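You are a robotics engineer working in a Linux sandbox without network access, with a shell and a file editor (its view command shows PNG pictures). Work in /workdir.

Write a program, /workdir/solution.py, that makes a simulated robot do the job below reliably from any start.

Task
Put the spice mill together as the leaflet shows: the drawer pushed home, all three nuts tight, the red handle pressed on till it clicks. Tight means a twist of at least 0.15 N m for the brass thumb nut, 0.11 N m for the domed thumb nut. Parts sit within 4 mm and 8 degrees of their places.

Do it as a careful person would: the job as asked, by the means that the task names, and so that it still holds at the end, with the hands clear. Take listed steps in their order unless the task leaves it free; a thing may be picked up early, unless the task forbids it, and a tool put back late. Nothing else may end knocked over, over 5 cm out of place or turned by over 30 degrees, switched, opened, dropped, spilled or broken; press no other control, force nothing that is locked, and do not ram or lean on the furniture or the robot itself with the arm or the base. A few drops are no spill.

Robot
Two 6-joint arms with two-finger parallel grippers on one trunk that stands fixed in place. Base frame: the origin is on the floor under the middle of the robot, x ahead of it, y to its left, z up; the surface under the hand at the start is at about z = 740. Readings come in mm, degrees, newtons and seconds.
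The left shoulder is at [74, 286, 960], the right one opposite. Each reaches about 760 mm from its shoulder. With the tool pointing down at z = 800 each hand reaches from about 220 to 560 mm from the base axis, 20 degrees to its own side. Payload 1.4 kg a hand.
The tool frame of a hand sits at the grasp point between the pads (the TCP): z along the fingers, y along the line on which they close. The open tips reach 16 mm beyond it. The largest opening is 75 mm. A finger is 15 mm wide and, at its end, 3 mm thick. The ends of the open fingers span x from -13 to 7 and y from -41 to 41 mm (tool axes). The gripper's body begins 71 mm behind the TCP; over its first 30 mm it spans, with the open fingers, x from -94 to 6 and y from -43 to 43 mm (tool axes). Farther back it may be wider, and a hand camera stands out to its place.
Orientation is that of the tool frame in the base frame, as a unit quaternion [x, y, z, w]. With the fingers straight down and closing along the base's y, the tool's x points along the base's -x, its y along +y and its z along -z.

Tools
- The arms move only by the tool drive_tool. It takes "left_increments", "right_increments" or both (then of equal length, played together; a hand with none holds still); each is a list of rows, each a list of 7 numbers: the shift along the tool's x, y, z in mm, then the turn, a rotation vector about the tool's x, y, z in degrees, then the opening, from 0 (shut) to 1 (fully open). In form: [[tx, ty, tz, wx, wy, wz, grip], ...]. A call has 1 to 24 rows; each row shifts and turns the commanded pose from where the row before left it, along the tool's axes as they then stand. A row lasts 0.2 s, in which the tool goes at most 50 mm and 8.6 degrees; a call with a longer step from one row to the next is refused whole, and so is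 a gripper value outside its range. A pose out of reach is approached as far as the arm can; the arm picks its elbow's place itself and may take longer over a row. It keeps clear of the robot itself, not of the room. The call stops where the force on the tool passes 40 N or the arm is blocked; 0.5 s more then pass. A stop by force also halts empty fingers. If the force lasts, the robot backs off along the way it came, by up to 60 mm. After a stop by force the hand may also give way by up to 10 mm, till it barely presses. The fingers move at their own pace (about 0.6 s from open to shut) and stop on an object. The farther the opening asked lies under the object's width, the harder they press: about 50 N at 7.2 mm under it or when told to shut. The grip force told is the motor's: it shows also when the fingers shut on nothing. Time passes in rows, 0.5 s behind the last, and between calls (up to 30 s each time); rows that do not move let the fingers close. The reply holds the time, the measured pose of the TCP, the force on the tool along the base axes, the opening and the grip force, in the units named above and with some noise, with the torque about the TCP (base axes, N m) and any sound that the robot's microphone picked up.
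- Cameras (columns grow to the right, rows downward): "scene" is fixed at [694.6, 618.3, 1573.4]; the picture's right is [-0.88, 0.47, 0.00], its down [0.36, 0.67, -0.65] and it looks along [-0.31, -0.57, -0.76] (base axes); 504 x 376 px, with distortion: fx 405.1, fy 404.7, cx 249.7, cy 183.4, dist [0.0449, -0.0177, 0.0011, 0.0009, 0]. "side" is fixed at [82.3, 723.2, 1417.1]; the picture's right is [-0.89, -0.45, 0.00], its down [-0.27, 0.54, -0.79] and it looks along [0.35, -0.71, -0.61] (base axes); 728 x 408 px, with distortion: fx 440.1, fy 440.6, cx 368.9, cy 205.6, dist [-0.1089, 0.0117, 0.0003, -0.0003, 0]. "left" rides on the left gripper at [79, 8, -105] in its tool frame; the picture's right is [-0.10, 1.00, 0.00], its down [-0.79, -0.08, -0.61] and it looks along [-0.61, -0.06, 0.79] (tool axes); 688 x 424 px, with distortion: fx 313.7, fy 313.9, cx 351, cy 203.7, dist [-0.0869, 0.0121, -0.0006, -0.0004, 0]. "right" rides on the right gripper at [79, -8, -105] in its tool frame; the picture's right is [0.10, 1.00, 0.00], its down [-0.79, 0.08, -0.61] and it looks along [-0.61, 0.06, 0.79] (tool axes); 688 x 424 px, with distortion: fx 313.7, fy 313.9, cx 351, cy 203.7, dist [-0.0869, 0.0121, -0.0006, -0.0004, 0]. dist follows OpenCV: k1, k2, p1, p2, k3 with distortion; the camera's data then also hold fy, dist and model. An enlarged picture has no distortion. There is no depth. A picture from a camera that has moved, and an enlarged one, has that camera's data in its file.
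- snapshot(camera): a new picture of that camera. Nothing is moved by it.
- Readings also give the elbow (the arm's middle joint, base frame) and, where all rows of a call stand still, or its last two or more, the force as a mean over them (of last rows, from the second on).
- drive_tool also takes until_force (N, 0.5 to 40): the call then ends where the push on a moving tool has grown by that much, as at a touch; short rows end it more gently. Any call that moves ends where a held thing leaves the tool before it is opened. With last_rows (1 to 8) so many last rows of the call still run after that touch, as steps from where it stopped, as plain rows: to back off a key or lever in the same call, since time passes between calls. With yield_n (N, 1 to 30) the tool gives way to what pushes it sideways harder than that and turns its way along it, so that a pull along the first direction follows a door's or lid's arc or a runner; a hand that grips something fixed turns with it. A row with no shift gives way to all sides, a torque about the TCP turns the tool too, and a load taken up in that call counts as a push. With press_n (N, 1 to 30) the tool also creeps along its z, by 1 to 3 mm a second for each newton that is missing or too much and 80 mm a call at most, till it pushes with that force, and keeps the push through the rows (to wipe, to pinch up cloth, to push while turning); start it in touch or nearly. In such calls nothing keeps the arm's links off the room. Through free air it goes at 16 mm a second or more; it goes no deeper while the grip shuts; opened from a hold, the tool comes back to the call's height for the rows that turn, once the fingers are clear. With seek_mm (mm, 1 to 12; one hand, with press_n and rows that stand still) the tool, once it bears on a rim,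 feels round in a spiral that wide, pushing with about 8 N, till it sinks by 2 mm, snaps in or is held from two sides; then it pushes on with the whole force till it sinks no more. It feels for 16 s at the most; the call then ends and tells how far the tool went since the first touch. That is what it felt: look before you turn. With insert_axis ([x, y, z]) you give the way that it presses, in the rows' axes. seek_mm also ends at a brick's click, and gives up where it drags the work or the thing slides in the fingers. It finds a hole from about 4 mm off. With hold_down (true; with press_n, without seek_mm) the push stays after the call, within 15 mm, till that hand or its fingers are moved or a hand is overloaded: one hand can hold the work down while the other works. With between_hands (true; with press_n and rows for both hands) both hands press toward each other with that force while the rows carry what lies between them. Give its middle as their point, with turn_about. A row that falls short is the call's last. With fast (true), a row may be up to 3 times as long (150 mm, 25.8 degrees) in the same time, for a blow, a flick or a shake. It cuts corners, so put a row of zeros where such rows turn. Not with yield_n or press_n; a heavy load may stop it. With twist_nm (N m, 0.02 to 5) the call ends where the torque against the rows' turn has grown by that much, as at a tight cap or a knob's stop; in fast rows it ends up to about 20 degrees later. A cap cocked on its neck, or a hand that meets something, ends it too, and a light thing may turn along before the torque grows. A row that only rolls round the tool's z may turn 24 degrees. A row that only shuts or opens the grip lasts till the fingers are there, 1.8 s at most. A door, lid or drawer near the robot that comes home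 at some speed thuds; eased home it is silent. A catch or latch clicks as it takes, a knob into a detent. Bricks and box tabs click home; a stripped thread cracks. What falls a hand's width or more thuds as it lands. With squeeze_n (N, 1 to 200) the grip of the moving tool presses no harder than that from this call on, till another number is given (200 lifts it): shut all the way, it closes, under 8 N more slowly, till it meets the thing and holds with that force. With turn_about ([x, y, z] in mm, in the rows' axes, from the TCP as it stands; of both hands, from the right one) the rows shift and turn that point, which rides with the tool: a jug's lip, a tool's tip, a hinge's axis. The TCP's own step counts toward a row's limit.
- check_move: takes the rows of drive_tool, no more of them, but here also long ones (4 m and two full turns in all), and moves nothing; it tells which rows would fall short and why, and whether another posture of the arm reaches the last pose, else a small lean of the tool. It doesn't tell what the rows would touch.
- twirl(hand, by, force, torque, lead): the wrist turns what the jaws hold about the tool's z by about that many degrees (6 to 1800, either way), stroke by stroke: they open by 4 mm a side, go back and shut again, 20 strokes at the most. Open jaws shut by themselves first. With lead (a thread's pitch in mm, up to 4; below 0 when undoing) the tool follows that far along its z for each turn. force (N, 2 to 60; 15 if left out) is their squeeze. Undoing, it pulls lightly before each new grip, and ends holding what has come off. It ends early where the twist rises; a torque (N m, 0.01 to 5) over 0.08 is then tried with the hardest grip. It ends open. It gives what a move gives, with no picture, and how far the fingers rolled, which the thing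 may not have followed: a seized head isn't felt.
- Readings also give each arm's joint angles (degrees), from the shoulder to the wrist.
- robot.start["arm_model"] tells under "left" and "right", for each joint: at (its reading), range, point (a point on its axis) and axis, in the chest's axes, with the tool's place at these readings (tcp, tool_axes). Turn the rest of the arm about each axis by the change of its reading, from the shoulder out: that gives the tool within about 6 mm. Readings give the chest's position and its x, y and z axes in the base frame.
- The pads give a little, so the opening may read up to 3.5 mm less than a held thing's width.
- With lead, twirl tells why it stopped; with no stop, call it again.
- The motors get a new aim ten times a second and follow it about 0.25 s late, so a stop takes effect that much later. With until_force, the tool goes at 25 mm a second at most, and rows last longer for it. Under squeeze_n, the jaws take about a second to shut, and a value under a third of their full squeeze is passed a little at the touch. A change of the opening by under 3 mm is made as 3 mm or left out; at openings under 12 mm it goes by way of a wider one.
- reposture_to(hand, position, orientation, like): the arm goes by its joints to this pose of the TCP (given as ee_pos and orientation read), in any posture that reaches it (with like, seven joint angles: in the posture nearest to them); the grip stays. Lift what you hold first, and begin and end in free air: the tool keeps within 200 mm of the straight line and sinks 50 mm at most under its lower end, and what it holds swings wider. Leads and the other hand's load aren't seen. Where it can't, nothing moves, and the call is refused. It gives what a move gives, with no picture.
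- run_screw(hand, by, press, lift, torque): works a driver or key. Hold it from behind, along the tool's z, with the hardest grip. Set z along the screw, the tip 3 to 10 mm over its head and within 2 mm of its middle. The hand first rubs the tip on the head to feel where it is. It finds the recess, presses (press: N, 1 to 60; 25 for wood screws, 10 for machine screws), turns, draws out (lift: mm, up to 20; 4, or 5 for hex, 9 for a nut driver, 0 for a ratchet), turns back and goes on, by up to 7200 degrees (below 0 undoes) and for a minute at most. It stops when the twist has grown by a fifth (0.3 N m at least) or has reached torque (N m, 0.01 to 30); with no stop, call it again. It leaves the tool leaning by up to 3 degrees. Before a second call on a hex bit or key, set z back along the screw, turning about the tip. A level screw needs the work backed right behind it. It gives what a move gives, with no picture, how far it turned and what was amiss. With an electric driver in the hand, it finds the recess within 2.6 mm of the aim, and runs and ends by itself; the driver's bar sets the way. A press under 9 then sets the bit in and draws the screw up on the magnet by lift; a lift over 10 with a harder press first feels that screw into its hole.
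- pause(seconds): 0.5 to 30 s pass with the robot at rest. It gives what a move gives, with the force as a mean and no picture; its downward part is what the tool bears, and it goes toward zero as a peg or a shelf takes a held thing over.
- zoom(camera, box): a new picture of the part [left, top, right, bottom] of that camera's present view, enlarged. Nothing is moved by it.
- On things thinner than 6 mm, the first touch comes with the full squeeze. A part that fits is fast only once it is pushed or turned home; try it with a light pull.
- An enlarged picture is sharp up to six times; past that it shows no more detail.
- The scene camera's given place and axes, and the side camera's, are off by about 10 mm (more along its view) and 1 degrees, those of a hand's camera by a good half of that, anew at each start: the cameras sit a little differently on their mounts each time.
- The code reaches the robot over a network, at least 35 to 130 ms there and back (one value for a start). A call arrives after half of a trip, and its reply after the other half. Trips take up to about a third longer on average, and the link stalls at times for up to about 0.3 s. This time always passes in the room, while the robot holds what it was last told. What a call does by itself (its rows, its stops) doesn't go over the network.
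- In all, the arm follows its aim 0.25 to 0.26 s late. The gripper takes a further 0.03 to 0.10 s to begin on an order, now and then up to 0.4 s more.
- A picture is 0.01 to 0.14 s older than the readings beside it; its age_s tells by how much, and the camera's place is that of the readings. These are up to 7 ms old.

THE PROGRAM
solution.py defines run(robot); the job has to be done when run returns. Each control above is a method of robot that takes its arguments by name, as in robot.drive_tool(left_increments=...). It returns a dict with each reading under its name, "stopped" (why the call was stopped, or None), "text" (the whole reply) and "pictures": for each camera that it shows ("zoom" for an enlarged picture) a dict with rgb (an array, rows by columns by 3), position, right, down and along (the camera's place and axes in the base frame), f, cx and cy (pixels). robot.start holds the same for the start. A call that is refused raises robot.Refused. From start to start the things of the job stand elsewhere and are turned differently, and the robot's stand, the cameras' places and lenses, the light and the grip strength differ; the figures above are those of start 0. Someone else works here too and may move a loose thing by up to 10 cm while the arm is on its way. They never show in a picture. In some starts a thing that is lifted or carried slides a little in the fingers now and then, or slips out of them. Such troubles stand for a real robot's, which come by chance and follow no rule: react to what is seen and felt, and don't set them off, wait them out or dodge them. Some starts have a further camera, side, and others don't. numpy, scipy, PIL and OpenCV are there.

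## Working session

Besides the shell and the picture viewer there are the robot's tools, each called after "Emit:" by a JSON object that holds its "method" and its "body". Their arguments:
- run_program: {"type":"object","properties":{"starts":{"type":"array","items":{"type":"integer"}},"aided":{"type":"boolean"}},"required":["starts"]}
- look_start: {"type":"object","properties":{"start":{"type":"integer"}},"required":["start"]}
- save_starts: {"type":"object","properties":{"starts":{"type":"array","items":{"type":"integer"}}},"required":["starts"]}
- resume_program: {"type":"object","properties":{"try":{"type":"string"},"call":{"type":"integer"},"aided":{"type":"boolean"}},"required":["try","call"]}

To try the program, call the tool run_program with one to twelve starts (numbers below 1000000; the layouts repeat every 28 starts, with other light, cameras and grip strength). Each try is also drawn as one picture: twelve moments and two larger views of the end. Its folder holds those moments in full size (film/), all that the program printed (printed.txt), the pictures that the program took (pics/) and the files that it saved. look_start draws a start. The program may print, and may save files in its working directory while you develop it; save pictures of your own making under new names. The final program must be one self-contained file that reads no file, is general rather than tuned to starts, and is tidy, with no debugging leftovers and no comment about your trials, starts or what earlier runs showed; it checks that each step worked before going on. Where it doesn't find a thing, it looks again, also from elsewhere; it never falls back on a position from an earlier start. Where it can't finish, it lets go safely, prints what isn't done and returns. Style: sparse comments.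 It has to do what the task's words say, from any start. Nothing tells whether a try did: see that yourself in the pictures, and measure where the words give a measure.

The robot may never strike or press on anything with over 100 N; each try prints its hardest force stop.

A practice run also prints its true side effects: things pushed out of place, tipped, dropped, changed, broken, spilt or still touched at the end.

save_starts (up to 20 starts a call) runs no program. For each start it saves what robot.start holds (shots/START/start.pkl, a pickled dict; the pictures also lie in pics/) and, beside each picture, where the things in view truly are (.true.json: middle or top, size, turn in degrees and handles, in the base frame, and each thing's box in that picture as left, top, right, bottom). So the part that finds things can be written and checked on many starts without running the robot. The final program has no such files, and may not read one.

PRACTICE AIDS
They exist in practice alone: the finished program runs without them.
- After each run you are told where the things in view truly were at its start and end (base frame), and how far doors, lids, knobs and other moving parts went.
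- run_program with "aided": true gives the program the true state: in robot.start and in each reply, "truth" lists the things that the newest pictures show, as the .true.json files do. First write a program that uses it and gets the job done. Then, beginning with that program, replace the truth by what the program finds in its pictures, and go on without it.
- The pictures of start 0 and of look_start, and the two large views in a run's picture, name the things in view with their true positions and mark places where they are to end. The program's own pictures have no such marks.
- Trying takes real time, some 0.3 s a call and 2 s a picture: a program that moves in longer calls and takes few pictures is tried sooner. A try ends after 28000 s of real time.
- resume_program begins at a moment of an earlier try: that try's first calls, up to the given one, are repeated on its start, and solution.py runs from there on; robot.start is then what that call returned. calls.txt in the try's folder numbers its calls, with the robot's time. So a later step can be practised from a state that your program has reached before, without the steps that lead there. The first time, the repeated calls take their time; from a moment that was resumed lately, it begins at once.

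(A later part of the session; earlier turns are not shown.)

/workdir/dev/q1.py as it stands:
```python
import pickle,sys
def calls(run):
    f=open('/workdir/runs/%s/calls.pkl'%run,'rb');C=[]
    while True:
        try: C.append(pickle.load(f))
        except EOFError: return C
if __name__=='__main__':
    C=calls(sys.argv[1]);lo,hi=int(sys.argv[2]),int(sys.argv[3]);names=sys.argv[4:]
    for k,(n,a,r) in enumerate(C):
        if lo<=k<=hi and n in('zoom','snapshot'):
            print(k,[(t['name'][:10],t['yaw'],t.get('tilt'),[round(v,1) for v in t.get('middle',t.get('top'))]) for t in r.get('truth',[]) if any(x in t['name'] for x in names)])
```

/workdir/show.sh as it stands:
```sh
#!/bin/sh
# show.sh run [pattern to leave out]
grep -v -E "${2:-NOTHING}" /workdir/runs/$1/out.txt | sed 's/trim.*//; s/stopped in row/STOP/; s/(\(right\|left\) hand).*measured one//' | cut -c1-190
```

```bash
cd /workdir/dev; sed -i "s/\[round(v,1) for v in t.get('middle',t.get('top'))\]/t.get('centre')/" q1.py; python3 q1.py 028_start1 565 672 domed "burr s" "iron c"; python3 q1.py 028_start2 560 664 domed "burr s" "iron c"; grep -E "rel|press|held|stroke" ../runs/027_start1/out.txt | head -50 | cut -c1-150
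```

```text
568 [('burr spind', -119.0, 1, [428.0, -147.0, 854.0]), ('iron crank', -90.0, 4, [428.0, -190.0, 896.0]), ('domed thum', 16.0, 1, [428.0, -147.0, 931.0])]
572 [('burr spind', -119.0, 1, [428.0, -147.0, 854.0]), ('iron crank', -90.0, 4, [428.0, -190.0, 896.0]), ('domed thum', 15.0, 0, [427.0, -148.0, 931.0])]
576 [('burr spind', -119.0, 1, [428.0, -147.0, 854.0]), ('iron crank', -90.0, 4, [428.0, -190.0, 896.0]), ('domed thum', 15.0, 0, [428.0, -147.0, 933.0])]
581 [('burr spind', -119.0, 0, [428.0, -147.0, 854.0]), ('iron crank', -89.0, 4, [429.0, -190.0, 896.0]), ('domed thum', 15.0, 0, [428.0, -148.0, 921.0])]
583 [('burr spind', -119.0, 0, [428.0, -147.0, 854.0]), ('iron crank', -89.0, 4, [429.0, -190.0, 896.0]), ('domed thum', 15.0, 0, [428.0, -148.0, 921.0])]
610 [('burr spind', -123.0, 0, [428.0, -147.0, 854.0]), ('iron crank', -93.0, 4, [426.0, -190.0, 896.0]), ('domed thum', -145.0, 0, [428.0, -147.0, 918.0])]
636 [('burr spind', -128.0, 0, [428.0, -147.0, 854.0]), ('iron crank', -98.0, 4, [422.0, -190.0, 896.0]), ('domed thum', 54.0, 0, [428.0, -147.0, 916.0])]
651 [('burr spind', 178.0, 0, [428.0, -147.0, 854.0]), ('iron crank', -105.0, 3, [417.0, -189.0, 897.0]), ('domed thum', -26.0, 0, [427.0, -148.0, 915.0])]
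653 [('burr spind', 178.0, 0, [428.0, -147.0, 854.0]), ('iron crank', -105.0, 3, [417.0, -189.0, 897.0]), ('domed thum', -26.0, 0, [427.0, -148.0, 915.0])]
655 [('burr spind', 178.0, 0, [428.0, -147.0, 854.0]), ('iron crank', -105.0, 3, [417.0, -189.0, 897.0]), ('domed thum', -26.0, 0, [427.0, -148.0, 915.0])]
662 [('burr spind', 180.0, 1, [428.0, -148.0, 855.0]), ('iron crank', -90.0, 7, [428.0, -191.0, 894.0]), ('domed thum', -25.0, 1, [428.0, -149.0, 916.0])]
668 [('burr spind', 150.0, 1, [428.0, -148.0, 855.0]), ('iron crank', -90.0, 8, [428.0, -191.0, 894.0]), ('domed thum', -76.0, 1, [428.0, -149.0, 916.0])]
672 [('burr spind', 89.0, 1, [428.0, -148.0, 855.0]), ('iron crank', -90.0, 8, [428.0, -191.0, 894.0]), ('domed thum', -136.0, 1, [428.0, -149.0, 916.0])]
562 [('burr spind', -121.0, 1, [320.0, -97.0, 854.0]), ('iron crank', -92.0, 5, [318.0, -140.0, 896.0]), ('domed thum', 149.0, 0, [320.0, -98.0, 940.0])]
566 [('burr spind', -121.0, 1, [320.0, -97.0, 854.0]), ('iron crank', -92.0, 5, [318.0, -140.0, 896.0]), ('domed thum', 149.0, 1, [320.0, -95.0, 931.0])]
568 [('burr spind', -121.0, 1, [320.0, -97.0, 854.0]), ('iron crank', -92.0, 5, [318.0, -140.0, 896.0]), ('domed thum', 149.0, 1, [320.0, -97.0, 932.0])]
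573 [('burr spind', -121.0, 1, [320.0, -97.0, 854.0]), ('iron crank', -91.0, 4, [319.0, -140.0, 896.0]), ('domed thum', 149.0, 1, [320.0, -97.0, 921.0])]
575 [('burr spind', -121.0, 1, [320.0, -97.0, 854.0]), ('iron crank', -91.0, 4, [319.0, -140.0, 896.0]), ('domed thum', 149.0, 1, [320.0, -97.0, 921.0])]
602 [('burr spind', -128.0, 0, [319.0, -97.0, 854.0]), ('iron crank', -98.0, 4, [313.0, -139.0, 896.0]), ('domed thum', -13.0, 0, [319.0, -97.0, 919.0])]
628 [('burr spind', -135.0, 0, [319.0, -97.0, 854.0]), ('iron crank', -105.0, 4, [309.0, -138.0, 896.0]), ('domed thum', -175.0, 0, [319.0, -97.0, 916.0])]
643 [('burr spind', 174.0, 0, [319.0, -97.0, 854.0]), ('iron crank', -111.0, 2, [304.0, -137.0, 897.0]), ('domed thum', 105.0, 0, [319.0, -97.0, 915.0])]
645 [('burr spind', 174.0, 0, [319.0, -97.0, 854.0]), ('iron crank', -111.0, 2, [304.0, -137.0, 897.0]), ('domed thum', 105.0, 0, [319.0, -97.0, 915.0])]
647 [('burr spind', 174.0, 0, [319.0, -97.0, 854.0]), ('iron crank', -111.0, 2, [304.0, -137.0, 897.0]), ('domed thum', 105.0, 0, [319.0, -97.0, 915.0])]
654 [('burr spind', 177.0, 2, [320.0, -97.0, 855.0]), ('iron crank', -93.0, 7, [318.0, -141.0, 894.0]), ('domed thum', 108.0, 2, [320.0, -99.0, 916.0])]
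660 [('burr spind', 145.0, 2, [319.0, -97.0, 855.0]), ('iron crank', -93.0, 7, [317.0, -141.0, 894.0]), ('domed thum', 55.0, 2, [319.0, -99.0, 916.0])]
664 [('burr spind', 96.0, 2, [319.0, -97.0, 855.0]), ('iron crank', -93.0, 8, [317.0, -141.0, 894.0]), ('domed thum', 7.0, 2, [320.0, -99.0, 916.0])]
[666 1334s] held [ 2.9  1.8 17.3] [ -2.95  -2.39 -13.51]
[671 1342s] rel 136.0 [('wooden', [428.0, -162.0, 790.0], -90.0, 0), ('burr s', [428.0, -163.0, 855.0], -63.0, 2), ('iron c', [427.0, -206.0, 894.0], 
[676 1349s] rel 135.0 [('wooden', [428.0, -162.0, 790.0], -90.0, 0), ('burr s', [428.0, -163.0, 855.0], -118.0, 2), ('iron c', [427.0, -206.0, 894.0],
[681 1356s] rel 135.0 [('wooden', [428.0, -162.0, 790.0], -90.0, 0), ('burr s', [427.0, -163.0, 855.0], -177.0, 2), ('iron c', [427.0, -207.0, 893.0],
[686 1362s] rel 136.0 [('wooden', [428.0, -162.0, 790.0], -90.0, 0), ('burr s', [427.0, -163.0, 855.0], -179.0, 2), ('iron c', [428.0, -206.0, 895.0],
[712 1420s] rel 136.0 [('wooden', [428.0, -162.0, 790.0], -90.0, 0), ('burr s', [427.0, -163.0, 855.0], -180.0, 1), ('iron c', [428.0, -206.0, 896.0],
[713 1422s] press 3 [-1.5   0.27 -4.  ] [ 0.  -0.6  1.8] 24.6
[714 1423s] press 6 [-2.34 -0.3  -5.95] [ 0.4 -1.   4.9] 24.6
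[715 1424s] press 9 [-3.13 -0.71 -7.99] [0.3 0.2 6.2] 24.6
[716 1425s] press 12 [-4.18 -1.28 -9.37] [-0.9 -0.2  9.3] 24.6
[717 1427s] press 15 [ -4.49  -0.76 -11.1 ] [ 0.6 -0.3 11.1] 24.6
[718 1428s] press 18 [ -5.59  -1.6  -12.54] [-0.2 -0.7 14.5] 24.6
[719 1429s] press 21 [ -5.58  -1.4  -14.48] [ 1.3 -0.2 15.7] 24.6
[720 1430s] press 24 [ -5.64  -1.41 -15.9 ] [ 1.2  0.3 18.8] 24.6
[721 1430s] rel 135.0 [('wooden', [428.0, -162.0, 790.0], -90.0, 0), ('burr s', [427.0, -163.0, 855.0], 177.0, 2), ('iron c', [425.0, -207.0, 893.0], 
```

```bash
cd /workdir/dev; python3 q1.py 028_start1 290 466 "brass th" "wooden" | cut -c1-260 | awk 'NR<4 || NR%2==0'; python3 q1.py 028_start2 270 492 "brass th" "wooden" | cut -c1-260| awk 'NR<4 || NR%2==0'; for r in 019 020 021 022 023 024 025 026 027; do echo $r; python3 q1.py ${r}_start1 0 2000 domed "burr s" 2>/dev/null | cut -c1-120 | sed -n '1p;$p'; done
```

```text
292 [('wooden mil', -90.0, 0, [433.0, -147.0, 790.0]), ('brass thum', -84.0, 0, [596.0, 108.0, 760.0]), ('brass thum', 81.0, 0, [378.0, -93.0, 852.0])]
298 [('wooden mil', -90.0, 0, [433.0, -147.0, 790.0]), ('brass thum', -84.0, 0, [596.0, 108.0, 760.0]), ('brass thum', 81.0, 0, [378.0, -93.0, 839.0])]
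301 [('wooden mil', -90.0, 0, [433.0, -147.0, 790.0]), ('brass thum', -84.0, 0, [596.0, 108.0, 760.0]), ('brass thum', 81.0, 0, [378.0, -93.0, 839.0])]
324 [('wooden mil', -89.0, 0, [433.0, -147.0, 790.0]), ('brass thum', -84.0, 0, [596.0, 108.0, 760.0]), ('brass thum', -77.0, 0, [377.0, -94.0, 836.0])]
362 [('wooden mil', -89.0, 0, [432.0, -148.0, 790.0]), ('brass thum', -84.0, 0, [596.0, 108.0, 760.0]), ('brass thum', 59.0, 0, [375.0, -96.0, 833.0])]
372 [('wooden mil', -89.0, 0, [432.0, -148.0, 790.0]), ('brass thum', -86.0, 1, [486.0, -200.0, 864.0]), ('brass thum', 59.0, 0, [375.0, -96.0, 833.0])]
381 [('wooden mil', -89.0, 0, [432.0, -148.0, 790.0]), ('brass thum', -87.0, 0, [487.0, -200.0, 855.0]), ('brass thum', 59.0, 0, [375.0, -96.0, 833.0])]
391 [('wooden mil', -89.0, 0, [432.0, -148.0, 790.0]), ('brass thum', -86.0, 0, [486.0, -201.0, 839.0]), ('brass thum', 59.0, 0, [375.0, -96.0, 833.0])]
412 [('wooden mil', -89.0, 0, [432.0, -148.0, 790.0]), ('brass thum', -54.0, 0, [486.0, -201.0, 837.0]), ('brass thum', 59.0, 0, [375.0, -95.0, 833.0])]
446 [('wooden mil', -89.0, 0, [430.0, -147.0, 790.0]), ('brass thum', -23.0, 0, [484.0, -200.0, 834.0]), ('brass thum', 59.0, 0, [374.0, -95.0, 833.0])]
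466 [('wooden mil', -89.0, 0, [429.0, -147.0, 790.0]), ('brass thum', -107.0, 0, [483.0, -200.0, 833.0]), ('brass thum', 58.0, 0, [373.0, -94.0, 833.0])]
274 [('wooden mil', -89.0, 0, [326.0, -102.0, 790.0]), ('brass thum', -119.0, 0, [328.0, -360.0, 760.0]), ('brass thum', 78.0, 0, [270.0, -48.0, 839.0])]
278 [('wooden mil', -89.0, 0, [326.0, -102.0, 790.0]), ('brass thum', -119.0, 0, [328.0, -360.0, 760.0]), ('brass thum', 78.0, 0, [270.0, -48.0, 839.0])]
296 [('wooden mil', -89.0, 0, [326.0, -102.0, 790.0]), ('brass thum', -119.0, 0, [328.0, -360.0, 760.0]), ('brass thum', -17.0, 0, [270.0, -48.0, 838.0])]
313 [('wooden mil', -89.0, 0, [325.0, -101.0, 790.0]), ('brass thum', -119.0, 0, [328.0, -360.0, 760.0]), ('brass thum', -110.0, 0, [270.0, -48.0, 837.0])]
345 [('wooden mil', -90.0, 0, [325.0, -100.0, 790.0]), ('brass thum', -119.0, 0, [328.0, -360.0, 760.0]), ('brass thum', -21.0, 0, [270.0, -45.0, 835.0])]
379 [('wooden mil', -91.0, 0, [325.0, -99.0, 790.0]), ('brass thum', -119.0, 0, [328.0, -360.0, 760.0]), ('brass thum', -86.0, 0, [271.0, -44.0, 833.0])]
388 [('wooden mil', -91.0, 0, [325.0, -99.0, 790.0]), ('brass thum', -119.0, 0, [328.0, -360.0, 760.0]), ('brass thum', -90.0, 0, [271.0, -44.0, 833.0])]
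398 [('wooden mil', -91.0, 0, [325.0, -99.0, 790.0]), ('brass thum', -76.0, 1, [377.0, -153.0, 853.0]), ('brass thum', -90.0, 0, [271.0, -44.0, 833.0])]
406 [('wooden mil', -91.0, 0, [325.0, -99.0, 790.0]), ('brass thum', -76.0, 0, [377.0, -153.0, 839.0]), ('brass thum', -90.0, 0, [271.0, -44.0, 833.0])]
442 [('wooden mil', -91.0, 0, [324.0, -98.0, 790.0]), ('brass thum', -94.0, 0, [376.0, -153.0, 836.0]), ('brass thum', -90.0, 0, [270.0, -43.0, 833.0])]
476 [('wooden mil', -92.0, 0, [322.0, -97.0, 790.0]), ('brass thum', 37.0, 0, [373.0, -152.0, 833.0]), ('brass thum', -90.0, 0, [268.0, -41.0, 833.0])]
491 [('wooden mil', -92.0, 0, [321.0, -96.0, 790.0]), ('brass thum', -98.0, 0, [372.0, -152.0, 833.0]), ('brass thum', -91.0, 0, [267.0, -41.0, 833.0])]
019
2 [('burr spind', -121.0, 1, [429.0, -162.0, 854.0]), ('domed thum', -28.0, 0, [479.0, -332.0, 761.0])]
23 [('burr spind', -121.0, 1, [429.0, -162.0, 854.0]), ('domed thum', -59.0, 3, [434.0, -160.0, 928.0])]
020
2 [('burr spind', -121.0, 1, [429.0, -162.0, 854.0]), ('domed thum', -28.0, 0, [479.0, -332.0, 761.0])]
100 [('burr spind', -24.0, 2, [429.0, -163.0, 854.0]), ('domed thum', -16.0, 2, [429.0, -165.0, 920.0])]
021
2 [('burr spind', -120.0, 1, [429.0, -162.0, 854.0]), ('domed thum', 15.0, 1, [429.0, -163.0, 921.0])]
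81 [('burr spind', 92.0, 0, [428.0, -162.0, 854.0]), ('domed thum', 52.0, 0, [428.0, -162.0, 918.0])]
022
2 [('burr spind', -120.0, 1, [429.0, -162.0, 854.0]), ('domed thum', 15.0, 1, [429.0, -163.0, 921.0])]
201 [('burr spind', -26.0, 0, [427.0, -162.0, 854.0]), ('domed thum', 117.0, 0, [427.0, -163.0, 915.0])]
023
2 [('burr spind', -26.0, 0, [427.0, -162.0, 854.0]), ('domed thum', 117.0, 0, [427.0, -163.0, 915.0])]
162 [('burr spind', 161.0, 2, [426.0, -162.0, 854.0]), ('domed thum', -56.0, 2, [428.0, -163.0, 915.0])]
024
6 [('burr spind', -37.0, 0, [428.0, -162.0, 854.0]), ('domed thum', 118.0, 0, [427.0, -162.0, 915.0])]
102 [('burr spind', 126.0, 0, [427.0, -162.0, 854.0]), ('domed thum', -89.0, 0, [427.0, -162.0, 915.0])]
025
4 [('burr spind', -37.0, 0, [428.0, -162.0, 854.0]), ('domed thum', 118.0, 0, [428.0, -162.0, 915.0])]
4 [('burr spind', -37.0, 0, [428.0, -162.0, 854.0]), ('domed thum', 118.0, 0, [428.0, -162.0, 915.0])]
026
3 [('burr spind', -37.0, 0, [428.0, -162.0, 854.0]), ('domed thum', 118.0, 0, [428.0, -162.0, 915.0])]
79 [('burr spind', 97.0, 2, [427.0, -163.0, 855.0]), ('domed thum', -126.0, 2, [428.0, -164.0, 916.0])]
027
7 [('burr spind', -63.0, 2, [428.0, -163.0, 855.0]), ('domed thum', 73.0, 2, [428.0, -164.0, 916.0])]
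57 [('burr spind', 177.0, 2, [427.0, -163.0, 855.0]), ('domed thum', -48.0, 2, [428.0, -165.0, 916.0])]
```

Emit:
{"method": "resume_program", "body": {"try": "028_start1", "call": 651, "aided": true}}

```text
start 1: the program ran to its end; ended at 1743 s after 102 calls; force stops 0; side effects: none; picture: runs/029_start1/film.png
truly, at the start (base frame, mm): wooden mill body middle [573.0, -106.0, 790.0], turned -94.0 degrees; mill drawer middle [420.0, -442.0, 771.0], turned -24.0 degrees; ring burr middle [512.0, 47.0, 764.0], turned -117.0 degrees; burr spindle middle [642.0, 88.0, 814.0], turned -89.0 degrees; iron hopper middle [554.0, 312.0, 775.0], turned 74.0 degrees; washer middle [431.0, 170.0, 759.0], turned -89.0 degrees; washer middle [430.0, 230.0, 759.0], turned -89.0 degrees; white spacer middle [629.0, -307.0, 756.0], turned -85.0 degrees; brass setting wheel middle [440.0, -185.0, 744.0], turned -118.0 degrees; iron crank middle [564.0, -357.0, 771.0], turned -90.0 degrees; brass thumb nut middle [596.0, 108.0, 760.0], turned -84.0 degrees; brass thumb nut middle [473.0, 128.0, 760.0], turned 96.0 degrees; domed thumb nut middle [376.0, -210.0, 751.0], turned 1.0 degrees; red crank handle middle [408.0, -327.0, 763.0], turned 44.0 degrees; green parts board middle [539.0, -405.0, 749.0], turned -90.0 degrees; cream parts board middle [541.0, 191.0, 760.0], turned -89.0 degrees
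truly, at the end (base frame, mm): wooden mill body middle [471.0, -229.0, 797.0], turned -90.0 degrees; mill drawer middle [442.0, -230.0, 780.0], turned -90.0 degrees; ring burr middle [470.0, -226.0, 821.0], turned -122.0 degrees; burr spindle middle [470.0, -222.0, 861.0], turned 75.0 degrees; iron hopper middle [470.0, -224.0, 848.0], turned -45.0 degrees; washer middle [416.0, -172.0, 823.0], turned -150.0 degrees; washer middle [524.0, -279.0, 834.0], turned -105.0 degrees; white spacer middle [470.0, -221.0, 879.0], turned -76.0 degrees; brass setting wheel middle [470.0, -220.0, 890.0], turned 169.0 degrees; iron crank middle [458.0, -259.0, 908.0], turned -106.0 degrees; brass thumb nut middle [524.0, -278.0, 846.0], turned -107.0 degrees; brass thumb nut middle [416.0, -171.0, 834.0], turned 58.0 degrees; domed thumb nut middle [469.0, -216.0, 922.0], turned -133.0 degrees; red crank handle middle [409.0, -328.0, 763.0], turned 44.0 degrees; green parts board middle [539.0, -406.0, 749.0], turned -90.0 degrees
```

```bash
cd /workdir; ./show.sh 029_start1 '>>' 
```

```text
[653 1515s] mill [0.68] [-0.43  0.88 -0.58] [ 0.06 -0.02  0.15]
[653 1515s] crank 0.73 -105.55 [ -0.13   0.04 147.18] droop 1.33 2
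[653 1515s] hold 34 1.43
[655 1518s] mill [0.73] [-0.53 -2.68 -0.37] [-0.21  0.04 -0.27]
[655 1518s] crank 0.74 -105.49 [ -0.14   0.06 147.29] droop 2.53 2
[660 1528s] held 13.2 [-1.76  0.3  -4.65] [0.5 0.2 5.5]
[660 1528s] strokes left 50 -36 60
[662 1534s] mill [0.65] [ 0.59  3.16 -0.33] [ 0.64 -0.19 -3.44]
[665 1540s] P 10 [0.2 0.2 6.7] 13.2 [ 412.22 -244.71  887.35]
[667 1542s] stroke 0.04 True 2.37 0.0 0.02
[670 1550s] stroke 0.07 False 59.52 -0.05 0.05
[673 1559s] stroke 0.1 False 59.47 0.02 -0.01
[678 1568s] rel 156.0 spindle 3.0 [(-89.0, 0), (-90.0, 5)]
[679 1570s] P 16 [-0.1 -0.3  5.2] 13.2 [ 412.56 -243.56  887.42]
[681 1572s] stroke 0.04 True 8.02 -0.01 -0.04
[684 1581s] stroke 0.07 False 59.56 0.02 0.04
[687 1590s] stroke 0.1 False 59.79 0.03 0.0
[690 1598s] stroke 0.13 False 59.19 -0.02 0.02
[695 1607s] rel 156.0 spindle 123.0 [(-89.0, 0), (-90.0, 5)]
[696 1608s] P 22 [-0.7 -0.8  5.8] 13.2 [ 412.8  -242.78  887.75]
[698 1612s] stroke 0.07 True 14.05 -0.01 0.01
[701 1621s] stroke 0.1 False 59.03 -0.01 0.05
[704 1629s] stroke 0.13 False 59.29 -0.01 0.03
[707 1638s] stroke 0.17 False 59.26 -0.01 0.04
[712 1647s] rel 155.0 spindle -120.0 [(-89.0, 0), (-90.0, 5)]
[713 1648s] P 28 [ 0.4 -0.2  4.4] 13.2 [ 412.42 -242.58  887.99]
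[715 1655s] stroke 0.07 False 59.15 -0.02 0.05
[718 1664s] stroke 0.1 False 59.47 0.0 -0.06
[721 1672s] stroke 0.13 False 59.25 0.03 0.05
[724 1682s] stroke 0.17 False 59.4 -0.03 0.05
[729 1690s] rel 153.0 spindle -56.0 [(-89.0, 0), (-90.0, 5)]
[730 1692s] P 34 [-0.1 -1.1  8.9] 13.2 [ 411.68 -242.89  885.52]
[732 1694s] stroke 0.07 True 3.15 -0.01 -0.03
[735 1702s] stroke 0.1 True 46.68 -0.02 0.03
[738 1710s] stroke 0.13 False 58.77 -0.02 0.07
[741 1719s] stroke 0.17 False 59.03 0.02 0.01
[746 1728s] rel 152.0 spindle 90.0 [(-89.0, 0), (-90.0, 5)]
[753 1743s] rel 152.0 spindle 75.0 [(-90.0, 6), (-106.0, 3)]
[753 1743s] === state 17 cpu 6
```

```bash
cd /workdir/dev; python3 -c "
from q1 import *
C=calls('029_start1')
for k,(n,a,r) in enumerate(C):
    if n=='drive_tool' and (9<=k<=20 or 44<=k<=50 or 77<=k<=100): print(k+651,[x[:5] for x in a],len(list(a.values())[0]),r['right_ee_pos'],r['right_contact_force'],r['left_ft_torque'],(r['stopped'] or '')[:60])
print(C[16][2]['text'])
"; cat ../runs/029_start1/printed.txt; ls -la --time-style=full-iso ../runs/029_start1 | head -12
```

```text
660 ['right'] 7 [430.0, -234.7, 890.2] [0.5, 0.2, 5.5] [-0.01, 0.0, -0.03] 
661 ['left_'] 22 [429.8, -234.5, 889.9] [-0.2, 1.3, 6.0] [0.02, 0.04, 0.0] 
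663 ['left_'] 5 [429.8, -234.5, 889.8] [0.8, -0.2, 6.0] [0.01, -0.02, -0.01] 
664 ['left_'] 10 [429.7, -234.5, 889.8] [0.4, -0.2, 5.9] [0.01, 0.01, 0.02] 
665 ['right'] 2 [429.7, -234.5, 889.7] [0.2, 0.2, 6.7] [-0.04, 0.02, -0.02] 
666 ['left_'] 2 [429.7, -234.5, 889.7] [1.2, -0.7, 6.1] [0.05, -0.05, 0.0] 
667 ['left_', 'twist'] 13 [431.0, -233.4, 891.4] [0.3, 0.4, 0.3] [0.04, -0.01, 0.02] stopped in row 2 (left hand): the torque grew by the amount 
668 ['left_', 'fast'] 6 [431.0, -233.6, 891.3] [-0.4, -0.4, 1.0] [0.02, 0.02, -0.04] 
669 ['left_'] 2 [431.2, -233.4, 891.4] [0.0, -0.1, -1.0] [0.02, -0.04, -0.05] 
670 ['left_', 'twist'] 13 [430.9, -233.5, 891.4] [-0.2, 0.5, 0.1] [-0.04, 0.1, 0.05] 
671 ['left_', 'fast'] 9 [431.0, -233.7, 891.4] [1.2, 0.0, 1.2] [0.0, -0.01, -0.06] 
696 ['right'] 5 [430.2, -232.5, 890.1] [-0.7, -0.8, 5.8] [0.01, -0.01, 0.0] 
697 ['left_'] 2 [430.2, -232.5, 890.0] [-0.2, -0.5, 5.1] [-0.03, 0.01, -0.01] 
698 ['left_', 'twist'] 13 [431.0, -232.8, 891.6] [-0.1, -0.3, 0.7] [0.11, -0.02, 0.01] stopped in row 4 (left hand): the torque grew by the amount 
699 ['left_', 'fast'] 6 [431.1, -233.0, 891.5] [-0.3, 0.9, 1.5] [-0.01, -0.03, -0.01] 
700 ['left_'] 2 [431.3, -232.8, 891.5] [-0.4, -0.9, 1.1] [0.01, 0.02, -0.01] 
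701 ['left_', 'twist'] 13 [430.6, -232.8, 891.5] [0.1, -0.3, 1.4] [-0.06, 0.05, 0.05] 
728 ['left_', 'fast'] 9 [429.4, -232.2, 889.7] [1.0, -0.9, 5.3] [0.0, 0.0, -0.01] 
730 ['right'] 5 [429.0, -232.6, 887.5] [-0.1, -1.1, 8.9] [0.02, 0.04, 0.01] 
731 ['left_'] 2 [429.0, -232.6, 887.5] [1.2, -1.1, 9.5] [0.03, 0.02, -0.01] 
732 ['left_', 'twist'] 13 [431.0, -232.0, 890.6] [-0.5, 0.7, -0.3] [0.17, -0.07, -0.03] stopped in row 3 (left hand): the torque grew by the amount 
733 ['left_', 'fast'] 6 [430.9, -232.1, 890.4] [-0.3, -0.2, 0.2] [0.04, -0.01, 0.01] 
734 ['left_'] 2 [431.0, -232.0, 890.5] [0.4, 0.4, 1.9] [0.01, 0.0, -0.02] 
735 ['left_', 'twist'] 13 [431.0, -232.7, 890.6] [-0.2, 1.1, 0.9] [0.07, 0.02, 0.03] stopped in row 11 (left hand): the torque grew by the amount
736 ['left_', 'fast'] 8 [431.0, -232.7, 890.6] [-0.3, -0.2, 0.0] [-0.03, 0.01, 0.02] 
737 ['left_'] 2 [431.1, -232.6, 890.6] [-0.7, -0.6, 2.6] [0.03, -0.02, -0.02] 
738 ['left_', 'twist'] 13 [430.3, -232.9, 890.7] [-0.5, 0.2, 1.2] [-0.01, 0.19, 0.07] 
739 ['left_', 'fast'] 9 [430.7, -233.1, 890.8] [-0.2, -0.5, 0.4] [-0.02, 0.02, -0.02] 
740 ['left_'] 2 [431.2, -232.8, 891.1] [-0.6, -0.3, 0.5] [0.04, 0.02, 0.02] 
741 ['left_', 'twist'] 13 [430.6, -232.7, 891.1] [0.7, 0.5, 0.6] [0.01, 0.12, 0.01] 
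742 ['left_', 'fast'] 9 [430.8, -232.8, 891.1] [0.1, -0.2, -0.2] [-0.05, -0.02, -0.03] 
743 ['left_'] 2 [430.9, -232.7, 891.2] [-0.2, 0.0, 0.2] [0.03, 0.0, 0.03] 
744 ['left_'] 8 [430.7, -232.9, 891.1] [-0.8, 0.6, -0.4] [-0.01, 0.2, 0.06] 
745 ['left_', 'fast'] 9 [430.8, -232.8, 891.2] [0.1, -0.1, 1.3] [0.0, -0.01, -0.02] 
747 ['left_'] 3 [430.8, -232.8, 891.2] [0.7, 0.2, -0.4] [-0.01, 0.0, 0.0] 
748 ['left_'] 23 [431.0, -232.8, 891.2] [0.5, -1.3, -0.3] [0.03, -0.03, 0.02] 
749 ['right'] 19 [446.0, -231.1, 944.9] [-1.7, 0.1, -8.2] [-0.01, -0.01, 0.0] 
750 ['right'] 2 [455.1, -243.0, 986.6] [4.0, -0.2, -10.1] [0.03, 0.01, 0.01] 
751 ['right'] 2 [468.2, -226.9, 1035.2] [-0.8, -0.3, -1.2] [0.01, -0.02, 0.03] 
time: 1541.8
left_ee_pos: [421.4, -138.5, 917.3]
left_orientation: [0.292, 0.86, -0.147, 0.392]
left_contact_force: [-1.5, 0.4, 0.1]
left_ft_torque: [0.04, -0.01, 0.02]
left_grip_width: 20.5
left_finger_force: 59.3
left_joint angles: [52.7, 35.6, 0.0, 83.7, 11.9, 100.2, 10.6]
left_elbow: [164.9, 161.9, 1175.0]
right_ee_pos: [431.0, -233.4, 891.4]
right_orientation: [0.694, -0.641, -0.207, -0.256]
right_contact_force: [0.3, 0.4, 0.3]
right_ft_torque: [-0.13, -0.04, 0.01]
right_grip_width: 13.2
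right_finger_force: 58.5
right_joint angles: [-0.3, 21.9, 0.0, 100.8, 54.6, 51.6, -94.0]
right_elbow: [179.1, -300.9, 1205.1]
left joints allow a turn about the tool's z of: [130.0, -110.0]
chest position: [-0.1, -0.0, 960.0]
chest axes: [[1.0, 0.0, 0.0], [0.0, 1.0, 0.0], [0.0, 0.0, 1.0]]
stopped in row 2 (left hand): the torque grew by the amount asked; the commanded pose is now the measured one
total 2252
drwxr-xr-x  4 agent agent    4096 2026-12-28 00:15:40.760907209 +0000 .
drwxr-xr-x 52 agent agent    4096 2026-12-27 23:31:12.245027049 +0000 ..
-rw-r--r--  1 agent agent  459740 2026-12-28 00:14:19.376910864 +0000 calls.pkl
-rw-r--r--  1 agent agent   16851 1970-01-01 00:00:00.000000000 +0000 calls.txt
-rw-r--r--  1 agent agent   93086 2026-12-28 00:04:10.456938210 +0000 d0653_001.jpg
-rw-r--r--  1 agent agent   88829 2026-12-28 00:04:13.025907600 +0000 d0655_002.jpg
drwxr-xr-x  2 agent agent    4096 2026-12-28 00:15:40.748907210 +0000 film
-rw-r--r--  1 agent agent 1447500 1970-01-01 00:00:00.000000000 +0000 film.png
-rw-r--r--  1 agent agent    2713 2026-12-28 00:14:19.384170268 +0000 out.txt
drwxr-xr-x  2 agent agent    4096 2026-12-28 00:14:19.364188777 +0000 pics
-rw-r--r--  1 agent agent       0 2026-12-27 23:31:12.575265860 +0000 printed.txt
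```

```bash
cd /workdir; sed -n '/step 18/,$p' runs/028_start1/out.txt | cut -c1-170; cd dev; python3 q1.py 028_start1 1140 1200 "iron c" "red cr" "burr s"
```

```text
[1148 2509s] ===== step 18 put the handle on
[1150 2512s] mill [0.74] [-2.28  1.58 -0.29] [ 0.14  0.2  -3.04]
[1150 2512s] crank 0.74 -89.57 [ -0.09  -0.18 147.52] droop 4.06 2
[1150 2512s] route handle right -50 3.07 2.32 True [ 405.48 -244.53  890.35] 1.0
[1152 2519s] examine handle [0.82] [ 389.19 -334.37  764.32] [-0.88 -1.55  1.09] -0.0
[1157 2530s] pick handle right -50 off [ 0.09 -0.    0.46] width 24.6
[1160 2538s] load handle [0.91] (array([-0.  , -0.07, -0.33]), array([ 0.  , -1.01,  0.04]))
[1160 2538s] mill [0.64] [-1.57 -3.04 -1.14] [-0.16  0.13 -0.12]
[1165 2550s] load handle [0.93] (array([ 0.  ,  0.03, -0.06]), array([-0.  , -0.01,  0.03]))
[1165 2550s] mill [0.63] [-0.08 -0.84 -1.21] [-0.19  0.08 -0.13]
[1165 2550s] above [ 0.46  1.68 18.37]
[1169 2559s] load handle [0.92] (array([ 0.02,  0.  , -0.02]), array([-0.02,  0.05,  0.01]))
[1169 2559s] mill [0.62] [-0.31  0.2  -0.92] [-0.04  0.15  0.01]
[1169 2559s] above [ 0.54 -1.22 18.36]
[1173 2569s] load handle [0.92] (array([ 0.01,  0.  , -0.01]), array([-0.01,  0.04, -0.01]))
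[1173 2569s] mill [0.63] [-0.17  0.16 -1.05] [-0.17  0.05  0.02]
[1173 2569s] above [ 0.96 -0.81 18.29]
[1174 2572s] sink 8 [-0.68  1.05  5.71]
[1175 2573s] sink 1 [-0.98  1.64 -1.85]
[1179 2578s] mill [0.55] [-0.39  0.42 -0.67] [-0.15  0.13  0.08]
[1179 2578s] on mill handle 0.91 [  0.22 -88.14 148.86] [ 0.16 -0.48 -0.12]
[1179 2578s] === state 18 cpu 232
[1179 2578s] ===== step 19 press the handle home
[1181 2585s] mill [0.7] [ 1.28  2.2  -0.36] [0.13 0.16 0.08]
[1181 2585s] crank 0.65 -89.91 [ -0.23  -0.26 147.57] droop 4.31 2
[1185 2595s] press 10 9 [-4.77 -0.6  -5.92] [ 0.3 -0.8  5.1]
[1186 2596s] press 10 12 [-7.27  0.4  -7.6 ] [-0.2  0.1  8.2]
[1187 2598s] press 10 15 [-9.82  0.19 -8.8 ] [ 1.   1.1 11.5]
[1188 2600s] press 10 18 [-11.77   0.15 -10.03] [ 1.   0.1 14.9]
[1189 2602s] >> drive_tool heard: snap
[1189 2602s] press 10 21 [-15.05   0.56 -11.54] [ 0.8  0.2 17.1]
[1194 2611s] === state 19 cpu 234
[1194 2611s] ===== step 20 check the drawer and clear the hands
[1198 2619s] mill [0.73] [ 0.42  0.59 -0.61] [ 0.19 -0.   -0.01]
[1198 2619s] on mill drawer 0.59 [-64.24  -0.31  11.89] [-0.02 -0.55  0.64]
[1198 2619s] on mill drawer 0.6 [-64.24  -0.29  11.89] [ 0.02 -0.61  0.65]
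[1198 2619s] on mill drawer 0.56 [-66.43  -0.12  11.09] [-0.19  4.1   0.29]
[1198 2619s] on mill drawer 0.55 [-66.52  -0.11  11.23] [-0.11  3.9   0.45]
[1198 2619s] on mill drawer 0.22 [-103.48   -0.2    11.73] [-0.18 -2.43  0.6 ]
[1198 2619s] on mill drawer 0.24 [-105.09   -0.12   11.49] [0.17 0.1  0.73]
[1198 2619s] on mill drawer 0.23 [-105.65   -0.05   12.  ] [0.7  0.19 1.33]
[1207 2645s] mill [0.71] [ 0.01 -1.52 -0.52] [ 0.16  0.13 -0.23]
[1207 2645s] on mill drawer 0.57 [-62.35   0.15  12.15] [-0.3   1.09 -0.27]
[1208 2652s] === state 20 cpu 240
1142 [('burr spind', 179.0, 1, [418.0, -150.0, 855.0]), ('iron crank', -90.0, 8, [418.0, -194.0, 894.0]), ('red crank ', 45.0, 90, [408.0, -327.0, 763.0])]
1150 [('burr spind', -179.0, 1, [418.0, -150.0, 854.0]), ('iron crank', -89.0, 4, [419.0, -194.0, 896.0]), ('red crank ', 45.0, 90, [408.0, -327.0, 763.0])]
1152 [('burr spind', -179.0, 1, [418.0, -150.0, 854.0]), ('iron crank', -89.0, 4, [419.0, -194.0, 896.0]), ('red crank ', 45.0, 90, [408.0, -327.0, 763.0])]
1160 [('burr spind', -179.0, 1, [418.0, -150.0, 854.0]), ('iron crank', -89.0, 4, [419.0, -194.0, 896.0]), ('red crank ', -94.0, 5, [422.0, -238.0, 936.0])]
1165 [('burr spind', -179.0, 1, [418.0, -150.0, 854.0]), ('iron crank', -89.0, 4, [419.0, -194.0, 896.0]), ('red crank ', -94.0, 6, [420.0, -240.0, 924.0])]
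1169 [('burr spind', -179.0, 1, [418.0, -150.0, 854.0]), ('iron crank', -89.0, 4, [419.0, -194.0, 896.0]), ('red crank ', -95.0, 5, [420.0, -243.0, 924.0])]
1173 [('burr spind', -179.0, 1, [418.0, -150.0, 854.0]), ('iron crank', -89.0, 4, [419.0, -194.0, 896.0]), ('red crank ', -94.0, 6, [420.0, -243.0, 924.0])]
1179 [('burr spind', -179.0, 1, [418.0, -150.0, 855.0]), ('iron crank', -90.0, 5, [418.0, -194.0, 896.0]), ('red crank ', -96.0, 5, [419.0, -240.0, 904.0])]
1181 [('burr spind', -179.0, 1, [418.0, -150.0, 855.0]), ('iron crank', -90.0, 5, [418.0, -194.0, 896.0]), ('red crank ', -96.0, 5, [419.0, -240.0, 904.0])]
1196 [('burr spind', 172.0, 1, [418.0, -150.0, 854.0]), ('iron crank', -98.0, 4, [413.0, -194.0, 896.0]), ('red crank ', -97.0, 4, [406.0, -239.0, 904.0])]
1198 [('burr spind', 172.0, 1, [418.0, -150.0, 854.0]), ('iron crank', -98.0, 4, [413.0, -194.0, 896.0]), ('red crank ', -97.0, 4, [406.0, -239.0, 904.0])]
```

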